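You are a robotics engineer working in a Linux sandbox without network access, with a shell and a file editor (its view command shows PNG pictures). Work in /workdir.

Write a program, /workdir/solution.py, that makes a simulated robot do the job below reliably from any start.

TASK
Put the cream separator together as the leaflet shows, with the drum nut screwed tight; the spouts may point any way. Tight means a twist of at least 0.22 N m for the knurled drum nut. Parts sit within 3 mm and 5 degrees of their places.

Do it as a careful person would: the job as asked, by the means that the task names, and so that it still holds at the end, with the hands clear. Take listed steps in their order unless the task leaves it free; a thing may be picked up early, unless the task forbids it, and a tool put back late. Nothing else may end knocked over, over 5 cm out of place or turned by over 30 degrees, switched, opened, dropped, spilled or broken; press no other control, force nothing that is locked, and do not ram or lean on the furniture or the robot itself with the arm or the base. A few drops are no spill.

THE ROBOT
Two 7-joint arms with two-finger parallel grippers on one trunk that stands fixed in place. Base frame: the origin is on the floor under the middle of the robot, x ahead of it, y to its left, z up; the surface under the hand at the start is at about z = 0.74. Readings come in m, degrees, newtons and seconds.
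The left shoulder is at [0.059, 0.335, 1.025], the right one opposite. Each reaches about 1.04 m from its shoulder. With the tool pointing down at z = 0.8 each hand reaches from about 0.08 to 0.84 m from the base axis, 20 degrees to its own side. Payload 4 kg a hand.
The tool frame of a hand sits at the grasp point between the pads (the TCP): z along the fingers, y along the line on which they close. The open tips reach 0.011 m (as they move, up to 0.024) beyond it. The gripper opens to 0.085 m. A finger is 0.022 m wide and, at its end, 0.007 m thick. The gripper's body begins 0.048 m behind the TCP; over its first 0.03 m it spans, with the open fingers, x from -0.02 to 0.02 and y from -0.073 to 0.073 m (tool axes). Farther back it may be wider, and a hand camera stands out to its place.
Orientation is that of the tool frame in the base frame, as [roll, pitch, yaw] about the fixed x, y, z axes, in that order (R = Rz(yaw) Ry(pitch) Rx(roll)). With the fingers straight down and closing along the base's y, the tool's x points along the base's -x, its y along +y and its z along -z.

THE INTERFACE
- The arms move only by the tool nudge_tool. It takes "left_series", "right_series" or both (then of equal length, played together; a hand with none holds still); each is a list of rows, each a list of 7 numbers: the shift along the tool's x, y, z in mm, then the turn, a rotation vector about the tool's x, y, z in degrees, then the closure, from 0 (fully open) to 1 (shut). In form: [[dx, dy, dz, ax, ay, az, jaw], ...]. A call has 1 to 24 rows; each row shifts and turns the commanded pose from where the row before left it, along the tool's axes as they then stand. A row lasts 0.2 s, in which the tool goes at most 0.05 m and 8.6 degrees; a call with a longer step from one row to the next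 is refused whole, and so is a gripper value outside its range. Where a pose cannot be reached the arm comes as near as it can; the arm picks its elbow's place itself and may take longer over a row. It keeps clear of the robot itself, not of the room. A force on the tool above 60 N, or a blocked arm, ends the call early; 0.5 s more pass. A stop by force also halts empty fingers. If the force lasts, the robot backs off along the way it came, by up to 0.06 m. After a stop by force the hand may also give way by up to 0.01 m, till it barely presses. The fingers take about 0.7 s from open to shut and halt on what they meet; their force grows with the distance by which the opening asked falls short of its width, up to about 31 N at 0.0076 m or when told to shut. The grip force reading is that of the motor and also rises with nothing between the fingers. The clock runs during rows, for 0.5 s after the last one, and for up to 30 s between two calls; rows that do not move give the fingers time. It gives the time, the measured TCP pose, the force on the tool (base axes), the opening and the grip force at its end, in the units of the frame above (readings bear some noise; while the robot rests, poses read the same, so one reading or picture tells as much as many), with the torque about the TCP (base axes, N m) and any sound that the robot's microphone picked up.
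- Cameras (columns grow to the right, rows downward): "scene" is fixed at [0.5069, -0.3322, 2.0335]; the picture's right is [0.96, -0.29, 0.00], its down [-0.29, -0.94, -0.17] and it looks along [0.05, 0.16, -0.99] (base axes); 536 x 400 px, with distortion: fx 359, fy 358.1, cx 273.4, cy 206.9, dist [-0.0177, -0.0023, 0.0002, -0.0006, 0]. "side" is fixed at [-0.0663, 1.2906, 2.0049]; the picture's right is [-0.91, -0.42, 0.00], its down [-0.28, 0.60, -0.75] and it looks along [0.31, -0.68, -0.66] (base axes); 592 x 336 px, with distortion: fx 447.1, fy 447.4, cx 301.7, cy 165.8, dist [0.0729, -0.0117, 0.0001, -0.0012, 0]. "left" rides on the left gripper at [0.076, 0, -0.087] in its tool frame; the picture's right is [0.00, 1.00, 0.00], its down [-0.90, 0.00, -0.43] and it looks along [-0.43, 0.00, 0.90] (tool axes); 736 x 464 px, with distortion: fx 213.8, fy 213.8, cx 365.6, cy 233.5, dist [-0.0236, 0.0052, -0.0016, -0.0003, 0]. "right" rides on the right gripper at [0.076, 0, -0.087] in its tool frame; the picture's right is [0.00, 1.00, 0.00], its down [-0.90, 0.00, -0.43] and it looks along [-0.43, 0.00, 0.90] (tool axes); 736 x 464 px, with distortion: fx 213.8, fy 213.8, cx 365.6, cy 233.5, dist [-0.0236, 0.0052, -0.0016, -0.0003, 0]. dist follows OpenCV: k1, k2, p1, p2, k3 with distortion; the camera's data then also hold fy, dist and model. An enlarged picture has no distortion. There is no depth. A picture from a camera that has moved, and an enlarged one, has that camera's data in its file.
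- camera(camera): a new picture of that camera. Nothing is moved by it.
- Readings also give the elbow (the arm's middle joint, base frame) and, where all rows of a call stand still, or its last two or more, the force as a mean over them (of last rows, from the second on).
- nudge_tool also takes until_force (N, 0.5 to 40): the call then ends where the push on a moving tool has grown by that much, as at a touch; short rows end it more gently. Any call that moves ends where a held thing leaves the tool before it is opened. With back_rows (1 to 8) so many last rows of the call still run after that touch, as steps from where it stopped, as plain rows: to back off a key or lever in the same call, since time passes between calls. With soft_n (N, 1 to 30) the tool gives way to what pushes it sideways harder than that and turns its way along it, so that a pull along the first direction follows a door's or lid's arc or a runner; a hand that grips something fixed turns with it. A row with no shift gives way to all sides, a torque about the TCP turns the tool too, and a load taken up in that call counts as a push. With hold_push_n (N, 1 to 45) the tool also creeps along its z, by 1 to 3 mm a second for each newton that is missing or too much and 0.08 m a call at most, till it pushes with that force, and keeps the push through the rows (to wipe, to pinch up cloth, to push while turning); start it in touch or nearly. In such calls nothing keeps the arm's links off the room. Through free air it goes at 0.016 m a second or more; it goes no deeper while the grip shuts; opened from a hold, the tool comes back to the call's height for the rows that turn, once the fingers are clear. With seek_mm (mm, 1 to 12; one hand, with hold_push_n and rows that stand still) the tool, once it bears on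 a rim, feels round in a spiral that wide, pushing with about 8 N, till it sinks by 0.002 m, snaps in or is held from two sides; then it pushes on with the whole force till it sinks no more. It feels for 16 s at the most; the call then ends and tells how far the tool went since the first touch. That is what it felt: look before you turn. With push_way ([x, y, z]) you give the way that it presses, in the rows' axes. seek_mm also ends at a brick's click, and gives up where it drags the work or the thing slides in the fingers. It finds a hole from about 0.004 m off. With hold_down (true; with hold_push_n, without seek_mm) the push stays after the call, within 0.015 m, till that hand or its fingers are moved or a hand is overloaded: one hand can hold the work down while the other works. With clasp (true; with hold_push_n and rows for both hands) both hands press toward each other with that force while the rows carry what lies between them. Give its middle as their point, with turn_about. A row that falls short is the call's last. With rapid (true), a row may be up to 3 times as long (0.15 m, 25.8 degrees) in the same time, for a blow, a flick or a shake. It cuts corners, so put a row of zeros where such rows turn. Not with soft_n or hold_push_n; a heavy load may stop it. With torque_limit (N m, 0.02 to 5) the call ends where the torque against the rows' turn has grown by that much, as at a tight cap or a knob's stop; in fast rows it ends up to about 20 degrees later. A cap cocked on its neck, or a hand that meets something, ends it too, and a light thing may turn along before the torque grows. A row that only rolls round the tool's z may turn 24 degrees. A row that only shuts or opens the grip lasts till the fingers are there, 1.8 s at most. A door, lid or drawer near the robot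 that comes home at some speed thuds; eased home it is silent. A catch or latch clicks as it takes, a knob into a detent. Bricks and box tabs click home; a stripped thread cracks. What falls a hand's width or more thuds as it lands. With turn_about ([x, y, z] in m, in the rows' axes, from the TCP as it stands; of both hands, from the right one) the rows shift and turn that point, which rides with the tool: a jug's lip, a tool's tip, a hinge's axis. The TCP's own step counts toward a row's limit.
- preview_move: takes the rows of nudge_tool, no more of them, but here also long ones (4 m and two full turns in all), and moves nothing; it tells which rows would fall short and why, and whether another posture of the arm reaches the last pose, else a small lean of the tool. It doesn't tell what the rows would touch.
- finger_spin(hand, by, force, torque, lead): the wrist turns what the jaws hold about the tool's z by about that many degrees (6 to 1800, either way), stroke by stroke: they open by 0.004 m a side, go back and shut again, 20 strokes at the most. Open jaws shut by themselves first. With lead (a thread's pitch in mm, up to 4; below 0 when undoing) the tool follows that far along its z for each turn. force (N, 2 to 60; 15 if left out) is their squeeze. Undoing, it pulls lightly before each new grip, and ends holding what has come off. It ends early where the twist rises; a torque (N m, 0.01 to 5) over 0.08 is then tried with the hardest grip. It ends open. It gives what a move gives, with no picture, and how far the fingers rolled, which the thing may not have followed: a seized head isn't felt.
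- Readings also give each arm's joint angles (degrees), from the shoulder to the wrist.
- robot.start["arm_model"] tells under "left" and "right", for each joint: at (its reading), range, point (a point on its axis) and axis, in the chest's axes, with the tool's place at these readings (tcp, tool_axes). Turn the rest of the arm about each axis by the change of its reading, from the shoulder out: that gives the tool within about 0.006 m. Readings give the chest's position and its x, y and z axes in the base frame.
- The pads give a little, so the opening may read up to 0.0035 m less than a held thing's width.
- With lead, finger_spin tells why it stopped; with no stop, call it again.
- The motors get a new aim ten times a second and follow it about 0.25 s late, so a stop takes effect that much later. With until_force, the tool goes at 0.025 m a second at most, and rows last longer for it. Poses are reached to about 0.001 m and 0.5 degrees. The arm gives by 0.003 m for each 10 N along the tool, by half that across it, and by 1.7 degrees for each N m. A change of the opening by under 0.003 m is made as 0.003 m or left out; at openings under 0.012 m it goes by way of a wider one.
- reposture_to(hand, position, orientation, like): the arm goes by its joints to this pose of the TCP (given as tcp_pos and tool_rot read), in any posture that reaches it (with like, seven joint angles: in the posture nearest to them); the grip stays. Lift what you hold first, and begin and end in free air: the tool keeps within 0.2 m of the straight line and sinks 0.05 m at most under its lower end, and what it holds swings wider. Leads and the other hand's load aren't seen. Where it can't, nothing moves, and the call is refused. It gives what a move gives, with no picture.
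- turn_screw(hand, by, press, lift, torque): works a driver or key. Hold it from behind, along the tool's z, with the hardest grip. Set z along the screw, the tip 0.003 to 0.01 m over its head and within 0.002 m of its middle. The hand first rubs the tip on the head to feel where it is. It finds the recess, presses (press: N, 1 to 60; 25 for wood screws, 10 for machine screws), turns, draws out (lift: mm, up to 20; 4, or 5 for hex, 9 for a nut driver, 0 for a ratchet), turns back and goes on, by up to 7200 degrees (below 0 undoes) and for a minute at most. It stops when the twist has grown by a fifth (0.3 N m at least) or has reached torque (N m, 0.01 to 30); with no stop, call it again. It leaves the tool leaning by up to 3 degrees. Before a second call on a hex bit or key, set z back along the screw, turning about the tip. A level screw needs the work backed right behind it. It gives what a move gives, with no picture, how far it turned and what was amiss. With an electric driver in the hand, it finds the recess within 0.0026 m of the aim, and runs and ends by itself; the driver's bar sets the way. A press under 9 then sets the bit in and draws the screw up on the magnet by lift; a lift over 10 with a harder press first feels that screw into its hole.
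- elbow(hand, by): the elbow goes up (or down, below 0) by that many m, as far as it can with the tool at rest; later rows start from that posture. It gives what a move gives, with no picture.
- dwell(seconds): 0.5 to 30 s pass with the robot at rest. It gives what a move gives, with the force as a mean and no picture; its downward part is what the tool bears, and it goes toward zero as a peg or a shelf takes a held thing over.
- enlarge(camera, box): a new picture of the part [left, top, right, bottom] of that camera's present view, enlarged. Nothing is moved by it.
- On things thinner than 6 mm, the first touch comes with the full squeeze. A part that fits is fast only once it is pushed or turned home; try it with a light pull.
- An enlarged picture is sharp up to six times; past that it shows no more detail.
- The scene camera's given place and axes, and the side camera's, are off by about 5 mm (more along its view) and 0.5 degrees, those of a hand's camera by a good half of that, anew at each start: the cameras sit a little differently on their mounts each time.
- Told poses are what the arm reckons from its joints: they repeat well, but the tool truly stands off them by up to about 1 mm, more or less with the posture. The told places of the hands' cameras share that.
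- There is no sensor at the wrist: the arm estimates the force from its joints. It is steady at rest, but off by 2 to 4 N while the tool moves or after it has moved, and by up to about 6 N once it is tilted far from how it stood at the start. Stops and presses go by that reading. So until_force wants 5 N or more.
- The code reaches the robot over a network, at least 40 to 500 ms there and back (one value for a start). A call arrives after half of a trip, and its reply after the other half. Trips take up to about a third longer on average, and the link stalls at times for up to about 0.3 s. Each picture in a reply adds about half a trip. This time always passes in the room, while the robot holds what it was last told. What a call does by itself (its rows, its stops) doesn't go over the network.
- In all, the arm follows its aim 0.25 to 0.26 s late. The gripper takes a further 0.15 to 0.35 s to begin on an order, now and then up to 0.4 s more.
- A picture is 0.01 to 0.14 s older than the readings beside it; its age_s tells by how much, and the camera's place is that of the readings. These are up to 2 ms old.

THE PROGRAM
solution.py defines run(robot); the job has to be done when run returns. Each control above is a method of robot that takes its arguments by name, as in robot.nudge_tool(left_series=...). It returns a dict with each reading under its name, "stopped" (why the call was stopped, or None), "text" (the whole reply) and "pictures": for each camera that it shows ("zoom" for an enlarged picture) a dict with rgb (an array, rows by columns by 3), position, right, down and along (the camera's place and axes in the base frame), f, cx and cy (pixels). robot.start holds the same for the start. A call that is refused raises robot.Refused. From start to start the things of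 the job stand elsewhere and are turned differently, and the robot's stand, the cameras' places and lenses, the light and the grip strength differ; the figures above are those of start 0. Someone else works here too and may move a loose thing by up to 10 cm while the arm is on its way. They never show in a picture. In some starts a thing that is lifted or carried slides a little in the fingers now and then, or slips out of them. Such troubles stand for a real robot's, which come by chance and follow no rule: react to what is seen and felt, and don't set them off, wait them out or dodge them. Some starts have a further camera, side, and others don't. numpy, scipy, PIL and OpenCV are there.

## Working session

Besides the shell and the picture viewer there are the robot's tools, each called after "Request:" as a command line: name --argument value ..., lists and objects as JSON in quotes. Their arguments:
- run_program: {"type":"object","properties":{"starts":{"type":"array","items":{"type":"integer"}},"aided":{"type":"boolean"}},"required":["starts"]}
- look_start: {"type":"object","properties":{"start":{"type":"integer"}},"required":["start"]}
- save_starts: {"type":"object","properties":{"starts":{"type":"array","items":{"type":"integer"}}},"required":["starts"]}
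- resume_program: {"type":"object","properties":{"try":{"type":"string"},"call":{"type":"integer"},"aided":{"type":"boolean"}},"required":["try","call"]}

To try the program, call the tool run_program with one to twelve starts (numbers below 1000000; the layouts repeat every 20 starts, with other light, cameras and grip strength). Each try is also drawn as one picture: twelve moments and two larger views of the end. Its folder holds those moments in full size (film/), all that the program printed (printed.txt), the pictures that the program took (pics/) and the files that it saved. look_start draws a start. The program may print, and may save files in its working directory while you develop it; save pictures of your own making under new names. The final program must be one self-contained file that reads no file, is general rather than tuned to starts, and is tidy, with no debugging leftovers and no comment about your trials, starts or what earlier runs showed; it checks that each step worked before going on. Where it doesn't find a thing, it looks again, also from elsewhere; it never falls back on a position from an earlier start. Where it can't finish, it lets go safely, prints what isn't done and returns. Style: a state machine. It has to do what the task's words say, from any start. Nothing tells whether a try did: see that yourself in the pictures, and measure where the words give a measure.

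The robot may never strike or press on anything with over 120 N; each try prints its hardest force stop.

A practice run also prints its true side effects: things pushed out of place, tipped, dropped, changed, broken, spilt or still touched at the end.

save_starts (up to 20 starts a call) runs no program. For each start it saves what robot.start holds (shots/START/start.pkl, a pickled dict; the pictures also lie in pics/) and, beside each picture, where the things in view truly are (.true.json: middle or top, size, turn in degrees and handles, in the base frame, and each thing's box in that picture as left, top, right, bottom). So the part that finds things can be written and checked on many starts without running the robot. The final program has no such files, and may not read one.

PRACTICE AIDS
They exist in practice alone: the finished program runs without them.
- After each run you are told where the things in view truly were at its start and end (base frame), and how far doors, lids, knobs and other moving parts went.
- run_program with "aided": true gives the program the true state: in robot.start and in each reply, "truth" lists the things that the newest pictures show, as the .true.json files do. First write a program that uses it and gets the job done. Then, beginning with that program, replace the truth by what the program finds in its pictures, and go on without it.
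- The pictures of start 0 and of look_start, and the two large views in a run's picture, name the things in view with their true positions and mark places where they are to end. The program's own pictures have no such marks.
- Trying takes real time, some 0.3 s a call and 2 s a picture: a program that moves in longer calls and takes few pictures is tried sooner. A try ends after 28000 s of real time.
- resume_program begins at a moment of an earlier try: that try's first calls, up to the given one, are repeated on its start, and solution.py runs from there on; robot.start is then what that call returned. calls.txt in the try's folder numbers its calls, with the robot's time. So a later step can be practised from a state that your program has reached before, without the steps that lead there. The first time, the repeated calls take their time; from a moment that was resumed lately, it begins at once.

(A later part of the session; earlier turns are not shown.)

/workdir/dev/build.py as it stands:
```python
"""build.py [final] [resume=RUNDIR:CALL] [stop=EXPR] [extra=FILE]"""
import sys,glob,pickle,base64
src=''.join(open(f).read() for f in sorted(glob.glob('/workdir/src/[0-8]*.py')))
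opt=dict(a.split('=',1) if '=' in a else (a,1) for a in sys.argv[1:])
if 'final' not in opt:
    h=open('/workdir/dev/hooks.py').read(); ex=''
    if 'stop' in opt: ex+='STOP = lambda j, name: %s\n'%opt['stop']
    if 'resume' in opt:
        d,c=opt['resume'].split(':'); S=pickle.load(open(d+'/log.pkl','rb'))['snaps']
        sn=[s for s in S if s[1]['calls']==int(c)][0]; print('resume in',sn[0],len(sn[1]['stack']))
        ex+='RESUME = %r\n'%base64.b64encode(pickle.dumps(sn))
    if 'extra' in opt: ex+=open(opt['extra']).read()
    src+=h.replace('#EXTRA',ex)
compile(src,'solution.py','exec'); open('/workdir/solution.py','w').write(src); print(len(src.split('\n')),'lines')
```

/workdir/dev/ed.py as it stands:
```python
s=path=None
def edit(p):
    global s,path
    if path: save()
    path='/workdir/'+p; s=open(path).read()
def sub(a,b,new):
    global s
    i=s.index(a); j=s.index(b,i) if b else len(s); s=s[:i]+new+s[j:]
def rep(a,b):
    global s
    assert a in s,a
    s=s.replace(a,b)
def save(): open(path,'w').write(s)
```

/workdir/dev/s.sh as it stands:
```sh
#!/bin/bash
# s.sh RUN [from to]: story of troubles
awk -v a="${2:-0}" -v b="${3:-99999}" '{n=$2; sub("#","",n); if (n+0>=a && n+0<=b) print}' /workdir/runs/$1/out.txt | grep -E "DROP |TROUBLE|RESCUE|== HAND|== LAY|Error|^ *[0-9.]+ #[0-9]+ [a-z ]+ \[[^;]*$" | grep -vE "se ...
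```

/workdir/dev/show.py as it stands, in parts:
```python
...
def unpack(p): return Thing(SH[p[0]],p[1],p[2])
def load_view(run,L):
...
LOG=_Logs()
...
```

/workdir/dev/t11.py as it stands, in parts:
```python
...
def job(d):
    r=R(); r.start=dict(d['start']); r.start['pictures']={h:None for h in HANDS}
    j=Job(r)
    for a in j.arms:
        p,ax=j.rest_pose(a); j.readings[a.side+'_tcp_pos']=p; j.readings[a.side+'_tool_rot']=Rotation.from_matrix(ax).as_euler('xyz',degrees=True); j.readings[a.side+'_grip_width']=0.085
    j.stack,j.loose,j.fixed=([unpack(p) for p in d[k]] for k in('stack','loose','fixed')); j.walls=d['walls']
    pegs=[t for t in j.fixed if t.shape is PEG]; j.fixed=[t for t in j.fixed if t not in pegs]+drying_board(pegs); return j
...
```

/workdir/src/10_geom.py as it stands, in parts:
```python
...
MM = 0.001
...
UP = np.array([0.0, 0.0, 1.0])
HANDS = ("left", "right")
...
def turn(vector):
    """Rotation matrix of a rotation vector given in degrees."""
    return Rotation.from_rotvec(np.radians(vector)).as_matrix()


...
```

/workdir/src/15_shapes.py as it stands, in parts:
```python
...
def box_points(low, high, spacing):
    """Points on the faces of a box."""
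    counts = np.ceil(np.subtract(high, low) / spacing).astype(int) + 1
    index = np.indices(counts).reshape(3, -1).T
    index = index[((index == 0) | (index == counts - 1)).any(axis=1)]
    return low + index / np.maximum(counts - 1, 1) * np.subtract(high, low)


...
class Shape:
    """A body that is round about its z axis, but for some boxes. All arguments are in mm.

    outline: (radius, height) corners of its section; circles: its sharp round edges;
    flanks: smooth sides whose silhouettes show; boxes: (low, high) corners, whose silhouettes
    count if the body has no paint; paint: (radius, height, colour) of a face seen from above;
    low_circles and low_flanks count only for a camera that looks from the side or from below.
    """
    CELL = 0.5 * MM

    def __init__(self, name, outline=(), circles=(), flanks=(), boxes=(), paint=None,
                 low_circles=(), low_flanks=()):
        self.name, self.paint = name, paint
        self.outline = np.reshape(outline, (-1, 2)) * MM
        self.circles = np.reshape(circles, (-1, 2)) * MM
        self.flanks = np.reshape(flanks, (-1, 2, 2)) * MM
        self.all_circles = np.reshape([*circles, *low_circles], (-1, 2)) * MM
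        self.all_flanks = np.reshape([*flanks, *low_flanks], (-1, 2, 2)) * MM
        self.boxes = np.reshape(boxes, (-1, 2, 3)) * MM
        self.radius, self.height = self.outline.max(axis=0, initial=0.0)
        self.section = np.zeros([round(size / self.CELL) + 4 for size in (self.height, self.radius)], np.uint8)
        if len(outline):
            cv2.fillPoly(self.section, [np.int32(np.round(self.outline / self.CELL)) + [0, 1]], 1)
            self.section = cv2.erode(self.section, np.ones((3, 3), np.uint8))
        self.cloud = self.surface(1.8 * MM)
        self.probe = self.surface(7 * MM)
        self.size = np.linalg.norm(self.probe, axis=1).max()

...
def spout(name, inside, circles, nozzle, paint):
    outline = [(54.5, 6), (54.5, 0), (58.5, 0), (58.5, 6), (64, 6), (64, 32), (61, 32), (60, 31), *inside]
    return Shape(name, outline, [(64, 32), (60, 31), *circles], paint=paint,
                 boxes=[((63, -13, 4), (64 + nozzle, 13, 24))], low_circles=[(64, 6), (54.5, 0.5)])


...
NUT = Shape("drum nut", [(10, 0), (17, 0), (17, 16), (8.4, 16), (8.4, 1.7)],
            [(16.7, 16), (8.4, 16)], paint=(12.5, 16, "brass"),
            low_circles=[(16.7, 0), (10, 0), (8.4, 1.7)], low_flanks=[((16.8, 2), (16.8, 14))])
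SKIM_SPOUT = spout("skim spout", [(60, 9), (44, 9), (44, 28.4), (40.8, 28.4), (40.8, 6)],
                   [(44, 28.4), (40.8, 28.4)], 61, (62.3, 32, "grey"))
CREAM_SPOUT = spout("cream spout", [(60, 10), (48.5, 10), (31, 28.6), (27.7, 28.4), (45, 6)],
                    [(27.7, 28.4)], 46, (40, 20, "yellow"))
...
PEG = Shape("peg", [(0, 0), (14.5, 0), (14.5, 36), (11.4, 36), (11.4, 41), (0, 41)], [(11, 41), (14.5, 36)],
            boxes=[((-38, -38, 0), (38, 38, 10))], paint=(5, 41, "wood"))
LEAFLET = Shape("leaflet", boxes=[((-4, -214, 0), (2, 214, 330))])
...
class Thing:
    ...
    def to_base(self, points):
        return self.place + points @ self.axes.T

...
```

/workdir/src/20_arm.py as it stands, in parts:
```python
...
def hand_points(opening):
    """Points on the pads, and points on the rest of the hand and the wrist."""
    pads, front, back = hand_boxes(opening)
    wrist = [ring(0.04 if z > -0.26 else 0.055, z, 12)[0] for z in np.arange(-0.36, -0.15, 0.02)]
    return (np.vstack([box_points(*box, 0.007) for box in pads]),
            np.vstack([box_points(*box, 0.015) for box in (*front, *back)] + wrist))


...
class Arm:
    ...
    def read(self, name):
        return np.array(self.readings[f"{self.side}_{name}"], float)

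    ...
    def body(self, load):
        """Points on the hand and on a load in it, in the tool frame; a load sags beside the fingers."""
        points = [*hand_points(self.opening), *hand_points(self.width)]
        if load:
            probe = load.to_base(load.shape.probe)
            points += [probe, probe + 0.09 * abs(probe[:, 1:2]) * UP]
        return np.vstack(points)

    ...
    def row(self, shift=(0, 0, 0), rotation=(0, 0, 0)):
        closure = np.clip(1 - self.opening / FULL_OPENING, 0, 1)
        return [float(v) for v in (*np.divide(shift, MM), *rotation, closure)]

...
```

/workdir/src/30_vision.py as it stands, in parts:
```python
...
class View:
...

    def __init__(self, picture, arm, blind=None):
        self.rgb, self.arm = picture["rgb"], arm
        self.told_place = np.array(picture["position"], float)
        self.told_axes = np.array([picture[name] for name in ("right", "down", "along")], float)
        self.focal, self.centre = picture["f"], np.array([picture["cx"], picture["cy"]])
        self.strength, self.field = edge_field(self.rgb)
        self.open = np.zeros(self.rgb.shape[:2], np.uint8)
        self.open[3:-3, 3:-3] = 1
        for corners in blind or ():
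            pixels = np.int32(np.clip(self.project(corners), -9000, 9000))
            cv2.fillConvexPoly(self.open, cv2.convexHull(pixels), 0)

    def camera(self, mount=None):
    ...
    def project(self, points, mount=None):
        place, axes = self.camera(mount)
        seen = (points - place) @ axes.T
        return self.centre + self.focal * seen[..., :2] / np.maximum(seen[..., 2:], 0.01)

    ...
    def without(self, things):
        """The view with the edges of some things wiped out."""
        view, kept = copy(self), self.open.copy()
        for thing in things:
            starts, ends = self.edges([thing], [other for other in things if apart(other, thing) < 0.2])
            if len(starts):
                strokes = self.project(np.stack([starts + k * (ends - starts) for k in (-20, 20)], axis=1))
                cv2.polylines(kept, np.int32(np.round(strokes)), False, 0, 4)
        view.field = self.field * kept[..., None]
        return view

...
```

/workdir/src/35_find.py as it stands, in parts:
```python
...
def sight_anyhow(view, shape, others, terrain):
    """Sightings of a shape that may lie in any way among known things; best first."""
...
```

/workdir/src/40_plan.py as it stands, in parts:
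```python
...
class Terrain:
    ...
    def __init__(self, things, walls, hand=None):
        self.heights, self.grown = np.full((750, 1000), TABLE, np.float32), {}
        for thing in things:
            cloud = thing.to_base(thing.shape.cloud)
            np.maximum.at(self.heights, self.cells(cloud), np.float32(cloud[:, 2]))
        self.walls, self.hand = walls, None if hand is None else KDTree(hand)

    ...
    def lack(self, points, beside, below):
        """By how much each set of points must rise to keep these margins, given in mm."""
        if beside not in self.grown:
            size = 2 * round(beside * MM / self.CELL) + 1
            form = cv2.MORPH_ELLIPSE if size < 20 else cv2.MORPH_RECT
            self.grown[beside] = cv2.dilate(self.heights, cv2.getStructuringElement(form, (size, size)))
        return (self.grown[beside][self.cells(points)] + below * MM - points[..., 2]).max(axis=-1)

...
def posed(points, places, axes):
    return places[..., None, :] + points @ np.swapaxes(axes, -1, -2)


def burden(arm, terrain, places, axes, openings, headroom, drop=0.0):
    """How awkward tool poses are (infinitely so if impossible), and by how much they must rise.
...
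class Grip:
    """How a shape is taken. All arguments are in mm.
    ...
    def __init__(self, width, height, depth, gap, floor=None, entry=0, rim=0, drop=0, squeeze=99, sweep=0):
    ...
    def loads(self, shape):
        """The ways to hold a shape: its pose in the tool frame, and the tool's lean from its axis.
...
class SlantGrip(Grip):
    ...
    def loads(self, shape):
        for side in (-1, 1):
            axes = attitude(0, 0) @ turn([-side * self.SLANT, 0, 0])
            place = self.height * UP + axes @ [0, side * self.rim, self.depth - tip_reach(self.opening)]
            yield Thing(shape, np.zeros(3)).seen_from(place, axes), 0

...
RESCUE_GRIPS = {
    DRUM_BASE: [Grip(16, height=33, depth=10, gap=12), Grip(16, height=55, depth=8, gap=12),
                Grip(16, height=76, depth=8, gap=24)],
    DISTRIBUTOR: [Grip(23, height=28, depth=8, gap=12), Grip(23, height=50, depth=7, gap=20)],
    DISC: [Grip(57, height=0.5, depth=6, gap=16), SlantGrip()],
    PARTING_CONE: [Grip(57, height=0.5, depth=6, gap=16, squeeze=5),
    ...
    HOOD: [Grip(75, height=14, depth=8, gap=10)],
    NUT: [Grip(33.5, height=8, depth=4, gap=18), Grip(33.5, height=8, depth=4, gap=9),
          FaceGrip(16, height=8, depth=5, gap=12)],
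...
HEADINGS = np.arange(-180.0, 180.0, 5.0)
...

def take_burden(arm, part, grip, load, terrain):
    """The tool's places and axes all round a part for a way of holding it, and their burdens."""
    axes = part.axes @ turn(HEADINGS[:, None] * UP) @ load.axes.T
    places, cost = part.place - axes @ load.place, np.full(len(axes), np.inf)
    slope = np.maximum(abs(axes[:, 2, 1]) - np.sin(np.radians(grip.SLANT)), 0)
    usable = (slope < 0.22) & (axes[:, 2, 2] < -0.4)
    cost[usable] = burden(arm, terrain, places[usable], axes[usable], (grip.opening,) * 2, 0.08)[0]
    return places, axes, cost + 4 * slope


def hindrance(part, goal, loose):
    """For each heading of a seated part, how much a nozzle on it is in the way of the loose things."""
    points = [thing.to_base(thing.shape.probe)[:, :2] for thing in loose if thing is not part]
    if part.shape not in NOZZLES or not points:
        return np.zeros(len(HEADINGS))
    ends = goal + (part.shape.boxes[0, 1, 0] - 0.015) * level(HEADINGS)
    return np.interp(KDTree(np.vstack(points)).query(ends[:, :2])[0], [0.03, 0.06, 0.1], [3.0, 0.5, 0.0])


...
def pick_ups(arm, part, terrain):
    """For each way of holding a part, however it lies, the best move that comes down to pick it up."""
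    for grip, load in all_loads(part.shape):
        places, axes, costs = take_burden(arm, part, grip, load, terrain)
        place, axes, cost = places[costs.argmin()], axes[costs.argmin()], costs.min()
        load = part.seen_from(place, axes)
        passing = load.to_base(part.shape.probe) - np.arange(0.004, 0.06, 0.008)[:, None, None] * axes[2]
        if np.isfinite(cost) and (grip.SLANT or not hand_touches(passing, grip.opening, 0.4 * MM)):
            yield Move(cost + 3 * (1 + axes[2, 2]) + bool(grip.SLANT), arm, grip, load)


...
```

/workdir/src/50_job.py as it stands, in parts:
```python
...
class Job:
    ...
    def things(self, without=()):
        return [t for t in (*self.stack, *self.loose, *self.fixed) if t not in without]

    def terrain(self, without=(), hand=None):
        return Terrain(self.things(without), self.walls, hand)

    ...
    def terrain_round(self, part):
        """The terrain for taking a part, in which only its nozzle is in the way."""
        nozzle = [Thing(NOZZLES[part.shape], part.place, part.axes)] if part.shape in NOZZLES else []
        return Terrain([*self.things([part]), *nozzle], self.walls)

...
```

```bash
cd /workdir && bash dev/s.sh 065_start181 | head -20; cat > dev/t70.py <<'E'
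exec(open('/workdir/dev/t11.py').read().split("if __file__")[0])
d=[s for n,s in LOG['runs/065_start181']['snaps'] if n=='CHOOSE' and s['calls']==349][0]; j=job(d)
part=[t for t in j.loose if t.shape is NUT][0]; print(part.middle,part.tilt,part.lowest); T=j.terrain_round(part); arm=j.arms[1]
for grip in RESCUE_GRIPS[NUT][:2]:
  for load,lean in grip.loads(NUT):
    axes = part.axes @ turn(HEADINGS[:, None] * UP) @ load.axes.T; places=part.place - axes @ load.place
    ok=(abs(axes[:,2,1])<0.22)&(axes[:,2,2]<-0.4)
    if ok.any() and lean>0:
        pads=T.lack(posed(hand_points(grip.opening)[0],places[ok],axes[ok]),2,1); body=T.lack(posed(hand_points(grip.opening)[1],places[ok],axes[ok]),4,3)
        k=np.maximum(pads,body).argmin(); print(round(grip.opening*1e3),lean,'pads %.1f body %.0f'%(pads[k]*1e3,body[k]*1e3),end=' | ')
E
python3 dev/t70.py
```

```text
#349 drum nut [495 -76 858] t119
#349 TROUBLE 2 no hand can bring the drum nut to its place
#391 drum nut [700 -301 793] t90
#391 == TAKE 13 drum nut at [699 -301 792] tilt 90 right cost 6 lean -3 take -17 w16 h8 RESCUE
#399 TROUBLE 3 the grip on the drum nut reads 0 m
#401 == TAKE 13 drum nut at [710 -304 784] tilt 95 right cost 6 lean 10 take 76 w34 h8 RESCUE
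#403 TROUBLE 4 the drum nut lies otherwise than it seemed to
#405 == TAKE 13 drum nut at [710 -295 777] tilt 104 right cost 6 lean 1 take 79 w34 h8 RESCUE
#409 TROUBLE 5 the drum nut lies otherwise than it seemed to
#411 TROUBLE 6 no hand can bring the drum nut to its place
#420 drum nut [700 -301 792] t90
#420 == TAKE 13 drum nut at [699 -301 792] tilt 90 right cost 6 lean 15 take 73 w34 h8 RESCUE
#422 TROUBLE 7 the drum nut lies otherwise than it seemed to
#424 == TAKE 13 drum nut at [702 -292 794] tilt 100 right cost 6 lean -20 take -102 w34 h8 RESCUE
#427 TROUBLE 8 the drum nut is not where it was
#437 drum nut [704 -302 791] t91
#437 == TAKE 13 drum nut at [703 -301 790] tilt 91 right cost 6 lean 14 take 73 w34 h8 RESCUE
#439 TROUBLE 9 the drum nut lies otherwise than it seemed to
[ 0.4891 -0.0798  0.8543] 119.47000044298241 0.8355705965960261
52 60 pads 9.3 body -79 | 52 75 pads 7.8 body -35 | 52 90 pads 5.8 body -38 | 52 105 pads 3.3 body -34 | 52 120 pads 0.6 body -15 | 52 135 pads 0.5 body 2 | 52 150 pads 17.1 body 24 | 52 165 pads 23.0 body 38 | 52 180 pads 32.6 body 52 | 42 60 pads 9.4 body -79 | 42 75 pads 8.8 body -34 | 42 90 pads 7.0 body -30 | 42 105 pads 4.6 body -33 | 42 120 pads 1.9 body -7 | 42 135 pads 5.8 body 9 | 42 150 pads 18.8 body 28 | 42 165 pads 26.9 body 40 | 42 180 pads 36.3 body 53 | 
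```

```bash
cd /workdir && cp -r src backup/src_k0 && cat > /tmp/e7.py <<'E'
exec(open('/workdir/dev/ed.py').read())
edit('src/40_plan.py')
rep("Grip(33.5, height=8, depth=4, gap=9),","Grip(33.5, height=8, depth=2.6, gap=11),")
edit('src/15_shapes.py')
rep('''    low_circles and low_flanks count only for a camera that looks from the side or from below.
''','''    low_circles and low_flanks count only for a camera that looks from the side or from below;
    clutter: boxes round the parts that show further edges, which could be taken for another thing.
''')
rep("low_circles=(), low_flanks=()):","low_circles=(), low_flanks=(), clutter=()):")
rep("        self.boxes = np.reshape(boxes, (-1, 2, 3)) * MM\n","        self.boxes, self.clutter = np.reshape(boxes, (-1, 2, 3)) * MM, np.reshape(clutter, (-1, 2, 3)) * MM\n")
rep('''                 boxes=[((63, -13, 4), (64 + nozzle, 13, 24))], low_circles=[(64, 6), (54.5, 0.5)])''',
'''                 boxes=[((63, -13, 4), (64 + nozzle, 13, 24))], low_circles=[(64, 6), (54.5, 0.5)],
                 clutter=[((63, -15, 4), (66 + nozzle, 15, 26))])''')
rep('''            boxes=[((-38, -38, 0), (38, 38, 10))], paint=(5, 41, "wood"))''',
'''            boxes=[((-38, -38, 0), (38, 38, 10))], paint=(5, 41, "wood"),
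            clutter=[((-14, -14, 12), (14, 14, 41))])''')
edit('src/30_vision.py')
rep('''        for corners in blind or ():
            pixels = np.int32(np.clip(self.project(corners), -9000, 9000))
            cv2.fillConvexPoly(self.open, cv2.convexHull(pixels), 0)
''','''        for corners in blind:
            self.cover(corners)

    def cover(self, corners):
        """Leaves out the part of the picture that lies between some points."""
        pixels = np.int32(np.clip(self.project(corners), -9000, 9000))
        cv2.fillConvexPoly(self.open, cv2.convexHull(pixels), 0)
''')
rep("def __init__(self, picture, arm, blind=None):","def __init__(self, picture, arm, blind):")
rep('''        view, kept = copy(self), self.open.copy()
        for thing in things:
''','''        view, kept = copy(self), self.open.copy()
        view.open = self.open.copy()
        for thing in things:
            for box in thing.shape.clutter:
                view.cover(thing.to_base(box_points(*box, 1.0)))
''')
rep("view.field = self.field * kept[..., None]","view.field = self.field * (kept & view.open)[..., None]")
save()
E
python3 /tmp/e7.py; grep -n "View(" src/*.py dev/hooks.py | cut -c1-120; grep -n "View.__init__\|def _init" dev/hooks.py | cut -c1-160
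cat > dev/t71.py <<'E'
"""top sighting in the last two views of each search, with and without the clutter boxes"""
exec(open('/workdir/dev/t11.py').read().split("if __file__")[0])
keep={s:s.clutter for s in (PEG,SKIM_SPOUT,CREAM_SPOUT)}; n=0
for run in sys.argv[1:]:
    S=LOG[run]['snaps']
    for (n0,a),(n1,b) in zip(S,S[1:]):
        if n0!='SEARCH' or n1!='CHOOSE' or len(b['loose'])<=len(a['loose']): continue
        found=unpack(b['loose'][-1])
        if found.shape is not NUT or b['lost'][2]>5: continue
        j=job(b); j.loose.pop(); row=[]
        for L in [L for L in LOG[run]['views'] if a['calls']<=L['call']<=b['calls']][-2:]:
            v=load_view(run,L); v.arm.wood=b['arms'][HANDS.index(L['side'])][1]
            s=[s for s in sight_anyhow(v,found.shape,j.things(),j.terrain()) if np.linalg.norm(s.thing.middle-found.middle)<0.025]
            row.append(s[0].support if s else 0)
        n+=1
        if min(row)<0.6: print(run[-3:],b['calls'],np.round(found.middle*1e3),np.round(row,2),flush=True)
print('searches',n)
E
(timeout 560 python3 dev/t71.py runs/059_start17[6-9] runs/059_start18[01] > /tmp/a.txt 2>&1 & timeout 560 python3 dev/t71.py runs/059_start18[2-7] runs/065_start181 > /tmp/b.txt 2>&1; wait); cat /tmp/a.txt /tmp/b.txt | cut -c1-120
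```

```text
src/20_arm.py:223:        return View(picture, self, [self.place + box_points(low - MM, high + MM, 1.0) @ self.axes.T
42:def _init2(self, view, things, others, doubt, pivot=None, frame=np.eye(3)):
177 477 [489.  52. 756.] [0.   0.64]
177 482 [478.  44. 784.] [0.6  0.69]
177 497 [488.  52. 766.] [0.   0.67]
178 466 [ 662. -358.  786.] [0 0]
178 486 [ 663. -361.  784.] [0 0]
178 503 [ 652. -355.  782.] [0 0]
180 401 [613. 203. 763.] [0.   0.64]
181 349 [489. -80. 854.] [0.63 0.56]
181 416 [489. -79. 855.] [0.67 0.56]
searches 39
182 355 [499. -74. 757.] [0.   0.75]
185 415 [ 508. -248.  757.] [0.   0.81]
185 470 [ 665. -157.  757.] [0.   0.77]
186 343 [ 592. -122.  757.] [0.   0.74]
181 349 [489. -80. 854.] [0.63 0.57]
181 391 [ 702. -294.  793.] [0 0]
searches 36
```

```bash
cd /workdir && sed 's/^keep=.*/n=0\nfor s in (PEG,SKIM_SPOUT,CREAM_SPOUT): s.clutter=s.clutter[:0]/; s/if found.shape is not NUT or/if b["calls"] not in (355,415,470,343) or found.shape is not NUT or/' dev/t71.py > dev/t72.py && python3 dev/t72.py runs/059_start18[256]; python3 dev/build.py resume=runs/059_start181:332 'stop=len(j.stack)>=14 or j.setbacks>8'
```

```text
182 355 [499. -74. 757.] [0.   0.75]
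185 415 [ 508. -248.  757.] [0.   0.81]
185 470 [ 665. -157.  757.] [0.   0.77]
186 343 [ 592. -122.  757.] [0.   0.74]
searches 4
resume in SEARCH 13
2508 lines
```

Request:
resume_program --try "059_start181" --call 332

```text
start 181: the program ran to its end; ended at 1531 s after 220 calls; force stops 0; side effects: none; picture: runs/066_start181/film.png
truly, at the start (base frame, m): separator motor base middle [0.53, -0.05, 0.796], turned -90.0 degrees; drum base middle [0.419, 0.115, 0.787], turned 30.0 degrees; brass distributor middle [0.396, -0.217, 0.768], turned 97.0 degrees; cone disc middle [0.412, 0.431, 0.771], turned -84.0 degrees; cone disc middle [0.421, 0.343, 0.771], turned -84.0 degrees; cone disc middle [0.43, 0.255, 0.771], turned -84.0 degrees; cone disc middle [0.5, 0.439, 0.771], turned -84.0 degrees; cone disc middle [0.509, 0.352, 0.771], turned -84.0 degrees; cone disc middle [0.518, 0.264, 0.771], turned -84.0 degrees; cone disc middle [0.588, 0.448, 0.771], turned -84.0 degrees; cone disc middle [0.596, 0.361, 0.771], turned -84.0 degrees; blue parting cone middle [0.605, 0.273, 0.776], turned -84.0 degrees; drum hood middle [0.36, -0.008, 0.774], turned 179.0 degrees; white skim spout middle [0.337, -0.379, 0.756], turned 174.0 degrees; yellow cream spout middle [0.642, -0.275, 0.756], turned 74.0 degrees; float chamber middle [0.524, -0.484, 0.774], turned -55.0 degrees
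truly, at the end (base frame, m): separator motor base middle [0.53, -0.05, 0.796], turned -90.0 degrees; drum base middle [0.53, -0.05, 0.875], turned -2.0 degrees; drum hood middle [0.531, -0.049, 0.875], turned 179.0 degrees; white skim spout middle [0.337, -0.379, 0.756], turned 174.0 degrees; yellow cream spout middle [0.642, -0.275, 0.756], turned 74.0 degrees; float chamber middle [0.524, -0.484, 0.774], turned -55.0 degrees; orange float middle [0.685, 0.042, 0.751], turned 64.0 degrees; milk hopper middle [0.771, -0.51, 0.79], turned -100.0 degrees; black tap key middle [0.755, -0.056, 0.75], turned 93.0 degrees; knurled drum nut middle [0.489, -0.08, 0.854], turned 112.0 degrees; drying board middle [0.509, 0.352, 0.761], turned -84.0 degrees
stack 13 ['#353 no hand can bring the drum nut to its place', '#416 the drum nut is not to be found', '#488 the drum nut is not to be found', '#552 the drum nut is not to be found']
```

```bash
cd /workdir && sed -i "s/065_start181/066_start181/; s/==349/==353/" dev/t70.py && python3 dev/t70.py
```

```text
[ 0.4894 -0.0796  0.8541] 119.28537916336451 0.8353846053881279
52 60 pads 10.0 body -79 | 52 75 pads 8.5 body -34 | 52 90 pads 6.5 body -37 | 52 105 pads 3.9 body -33 | 52 120 pads 1.3 body -15 | 52 135 pads 1.9 body 1 | 52 150 pads 19.6 body 25 | 52 165 pads 22.8 body 38 | 52 180 pads 32.5 body 52 | 44 60 pads 9.8 body -79 | 44 75 pads 8.3 body -35 | 44 90 pads 6.2 body -37 | 44 105 pads 3.6 body -34 | 44 120 pads 0.9 body -11 | 44 135 pads 3.0 body 6 | 44 150 pads 17.3 body 27 | 44 165 pads 27.0 body 40 | 44 180 pads 47.4 body 52 | 
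```

```bash
cd /workdir && cat > /tmp/e8.py <<'E'
exec(open('/workdir/dev/ed.py').read())
edit('src/40_plan.py')
rep("Grip(33.5, height=8, depth=2.6, gap=11),","Grip(33.5, height=8, depth=4, gap=9),")
sub('def take_burden(','def hindrance','''def take_burden(arm, part, grip, load, terrain, short=0.0):
    """The tool's places and axes all round a part for a way of holding it, and their burdens.

    In a tight place the fingers may stay `short` of their usual depth.
    """
    axes = part.axes @ turn(HEADINGS[:, None] * UP) @ load.axes.T
    places, cost = part.place - axes @ load.place, np.full(len(axes), np.inf)
    slope = np.maximum(abs(axes[:, 2, 1]) - np.sin(np.radians(grip.SLANT)), 0)
    usable = (slope < 0.22) & (axes[:, 2, 2] < -0.4)
    cost[usable], rise = burden(arm, terrain, places[usable], axes[usable], (grip.opening,) * 2, 0.08, short)
    places[usable, 2] += np.minimum(rise, short)
    cost[usable] += np.minimum(rise, short) / MM
    return places, axes, cost + 4 * slope


''')
rep('''        places, axes, costs = take_burden(arm, part, grip, load, terrain)
''','''        places, axes, costs = take_burden(arm, part, grip, load, terrain, 1.6 * MM * (part.shape is NUT))
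''')
save()
E
python3 /tmp/e8.py; python3 dev/build.py resume=runs/059_start181:332 'stop=len(j.stack)>=14 or j.setbacks>5'
```

```text
resume in SEARCH 13
2513 lines
```

Request:
resume_program --try "059_start181" --call 332

```text
start 181: the program ran to its end; ended at 1402 s after 245 calls; force stops 0; side effects: none; picture: runs/067_start181/film.png
truly, at the start (base frame, m): separator motor base middle [0.53, -0.05, 0.796], turned -90.0 degrees; drum base middle [0.419, 0.115, 0.787], turned 30.0 degrees; brass distributor middle [0.396, -0.217, 0.768], turned 97.0 degrees; cone disc middle [0.412, 0.431, 0.771], turned -84.0 degrees; cone disc middle [0.421, 0.343, 0.771], turned -84.0 degrees; cone disc middle [0.43, 0.255, 0.771], turned -84.0 degrees; cone disc middle [0.5, 0.439, 0.771], turned -84.0 degrees; cone disc middle [0.509, 0.352, 0.771], turned -84.0 degrees; cone disc middle [0.518, 0.264, 0.771], turned -84.0 degrees; cone disc middle [0.588, 0.448, 0.771], turned -84.0 degrees; cone disc middle [0.596, 0.361, 0.771], turned -84.0 degrees; blue parting cone middle [0.605, 0.273, 0.776], turned -84.0 degrees; drum hood middle [0.36, -0.008, 0.774], turned 179.0 degrees; white skim spout middle [0.337, -0.379, 0.756], turned 174.0 degrees; yellow cream spout middle [0.642, -0.275, 0.756], turned 74.0 degrees; float chamber middle [0.524, -0.484, 0.774], turned -55.0 degrees
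truly, at the end (base frame, m): separator motor base middle [0.53, -0.05, 0.796], turned -90.0 degrees; drum base middle [0.53, -0.05, 0.875], turned -4.0 degrees; drum hood middle [0.53, -0.05, 0.875], turned 178.0 degrees; white skim spout middle [0.337, -0.379, 0.756], turned 174.0 degrees; yellow cream spout middle [0.642, -0.275, 0.756], turned 74.0 degrees; float chamber middle [0.524, -0.484, 0.774], turned -55.0 degrees; orange float middle [0.685, 0.042, 0.751], turned 64.0 degrees; milk hopper middle [0.771, -0.51, 0.79], turned -100.0 degrees; black tap key middle [0.755, -0.056, 0.75], turned 93.0 degrees; knurled drum nut middle [0.53, -0.05, 0.917], turned -46.0 degrees; tap key stand middle [0.59, 0.1, 0.753], turned -90.0 degrees
stack 14 ['#407 the drum nut is not to be found']
```

```bash
cd /workdir && cp -r src backup/src_k1 && python3 dev/build.py resume=runs/059_start184:627 'stop=j.setbacks>7'
```

```text
resume in SEARCH 19
2513 lines
```

Request:
resume_program --try "059_start184" --call 627

```text
start 184: the program ran to its end; ended at 1567 s after 46 calls; force stops 0; side effects: none; picture: runs/068_start184/film.png
truly, at the start (base frame, m): separator motor base middle [0.58, -0.25, 0.796], turned -90.0 degrees; drum base middle [0.382, -0.082, 0.787], turned -89.0 degrees; brass distributor middle [0.428, -0.19, 0.768], turned 99.0 degrees; cone disc middle [0.513, 0.162, 0.771], turned -88.0 degrees; cone disc middle [0.517, 0.074, 0.771], turned -88.0 degrees; cone disc middle [0.52, -0.014, 0.771], turned -88.0 degrees; cone disc middle [0.601, 0.166, 0.771], turned -88.0 degrees; cone disc middle [0.605, 0.078, 0.771], turned -88.0 degrees; cone disc middle [0.608, -0.01, 0.771], turned -88.0 degrees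; cone disc middle [0.689, 0.17, 0.771], turned -88.0 degrees; cone disc middle [0.693, 0.082, 0.771], turned -88.0 degrees; blue parting cone middle [0.696, -0.006, 0.776], turned -88.0 degrees; drum hood middle [0.412, -0.29, 0.774], turned -172.0 degrees; white skim spout middle [0.387, -0.509, 0.756], turned -166.0 degrees; yellow cream spout middle [0.784, -0.369, 0.756], turned 172.0 degrees; float chamber middle [0.578, -0.663, 0.774], turned 84.0 degrees
truly, at the end (base frame, m): separator motor base middle [0.58, -0.25, 0.796], turned -90.0 degrees; drum base middle [0.58, -0.25, 0.875], turned -94.0 degrees; brass distributor middle [0.581, -0.25, 0.869], turned 98.0 degrees; cone disc middle [0.582, -0.25, 0.875], turned -87.0 degrees; cone disc middle [0.582, -0.25, 0.864], turned -86.0 degrees; cone disc middle [0.581, -0.25, 0.856], turned -84.0 degrees; cone disc middle [0.581, -0.251, 0.871], turned -55.0 degrees; cone disc middle [0.581, -0.25, 0.86], turned -61.0 degrees; cone disc middle [0.581, -0.25, 0.852], turned -84.0 degrees; cone disc middle [0.582, -0.251, 0.879], turned -89.0 degrees; cone disc middle [0.581, -0.251, 0.867], turned -94.0 degrees; blue parting cone middle [0.581, -0.251, 0.888], turned -93.0 degrees; drum hood middle [0.581, -0.25, 0.875], turned -168.0 degrees; white skim spout middle [0.587, -0.22, 0.862], turned 167.0 degrees; yellow cream spout middle [0.59, -0.229, 0.888], turned 154.0 degrees; float chamber middle [0.58, -0.251, 0.932], turned 86.0 degrees
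stack 20
```

```bash
cd /workdir && python3 dev/build.py resume=runs/059_start177:458 'stop=j.setbacks>6 or name=="CARRY"'
```

```text
resume in SEARCH 13
2513 lines
```

Request:
resume_program --try "059_start177" --call 458

```text
start 177: the program ran to its end; ended at 1101 s after 45 calls; force stops 0; side effects: cs nut is still touched; cs nut was dropped, not set down; picture: runs/069_start177/film.png
truly, at the start (base frame, m): separator motor base middle [0.48, -0.2, 0.796], turned -90.0 degrees; drum base middle [0.317, -0.048, 0.787], turned -108.0 degrees; brass distributor middle [0.282, -0.148, 0.768], turned -93.0 degrees; cone disc middle [0.282, 0.244, 0.771], turned -89.0 degrees; cone disc middle [0.283, 0.156, 0.771], turned -89.0 degrees; cone disc middle [0.285, 0.068, 0.771], turned -89.0 degrees; cone disc middle [0.37, 0.245, 0.771], turned -89.0 degrees; cone disc middle [0.371, 0.157, 0.771], turned -89.0 degrees; cone disc middle [0.372, 0.069, 0.771], turned -89.0 degrees; cone disc middle [0.458, 0.246, 0.771], turned -89.0 degrees; cone disc middle [0.459, 0.158, 0.771], turned -89.0 degrees; blue parting cone middle [0.46, 0.07, 0.776], turned -89.0 degrees; drum hood middle [0.292, -0.235, 0.774], turned 5.0 degrees; white skim spout middle [0.341, -0.485, 0.756], turned 170.0 degrees; yellow cream spout middle [0.539, -0.427, 0.756], turned 179.0 degrees; float chamber middle [0.542, -0.608, 0.774], turned 90.0 degrees
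truly, at the end (base frame, m): separator motor base middle [0.48, -0.2, 0.796], turned -90.0 degrees; drum base middle [0.48, -0.2, 0.876], turned -91.0 degrees; brass distributor middle [0.48, -0.201, 0.869], turned -93.0 degrees; cone disc middle [0.48, -0.201, 0.879], turned -92.0 degrees; cone disc middle [0.48, -0.201, 0.867], turned -95.0 degrees; cone disc middle [0.48, -0.201, 0.856], turned -93.0 degrees; cone disc middle [0.48, -0.201, 0.875], turned -91.0 degrees; cone disc middle [0.481, -0.201, 0.864], turned -90.0 degrees; cone disc middle [0.481, -0.2, 0.852], turned -91.0 degrees; cone disc middle [0.48, -0.2, 0.871], turned -100.0 degrees; cone disc middle [0.481, -0.201, 0.86], turned 55.0 degrees; blue parting cone middle [0.481, -0.201, 0.888], turned -89.0 degrees; drum hood middle [0.48, -0.2, 0.875], turned 5.0 degrees; white skim spout middle [0.341, -0.485, 0.756], turned 170.0 degrees; yellow cream spout middle [0.539, -0.427, 0.756], turned 179.0 degrees; float chamber middle [0.542, -0.608, 0.774], turned 90.0 degrees
stack 13 ['#464 the drum nut lies otherwise than it seemed to']
```

```bash
cd /workdir && awk 'length>111{print FILENAME": "FNR": "length}' src/*.py; cp -r src backup/src_k && python3 dev/build.py
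```

```text
src/40_plan.py: 287: 112
src/50_job.py: 346: 112
2511 lines
```

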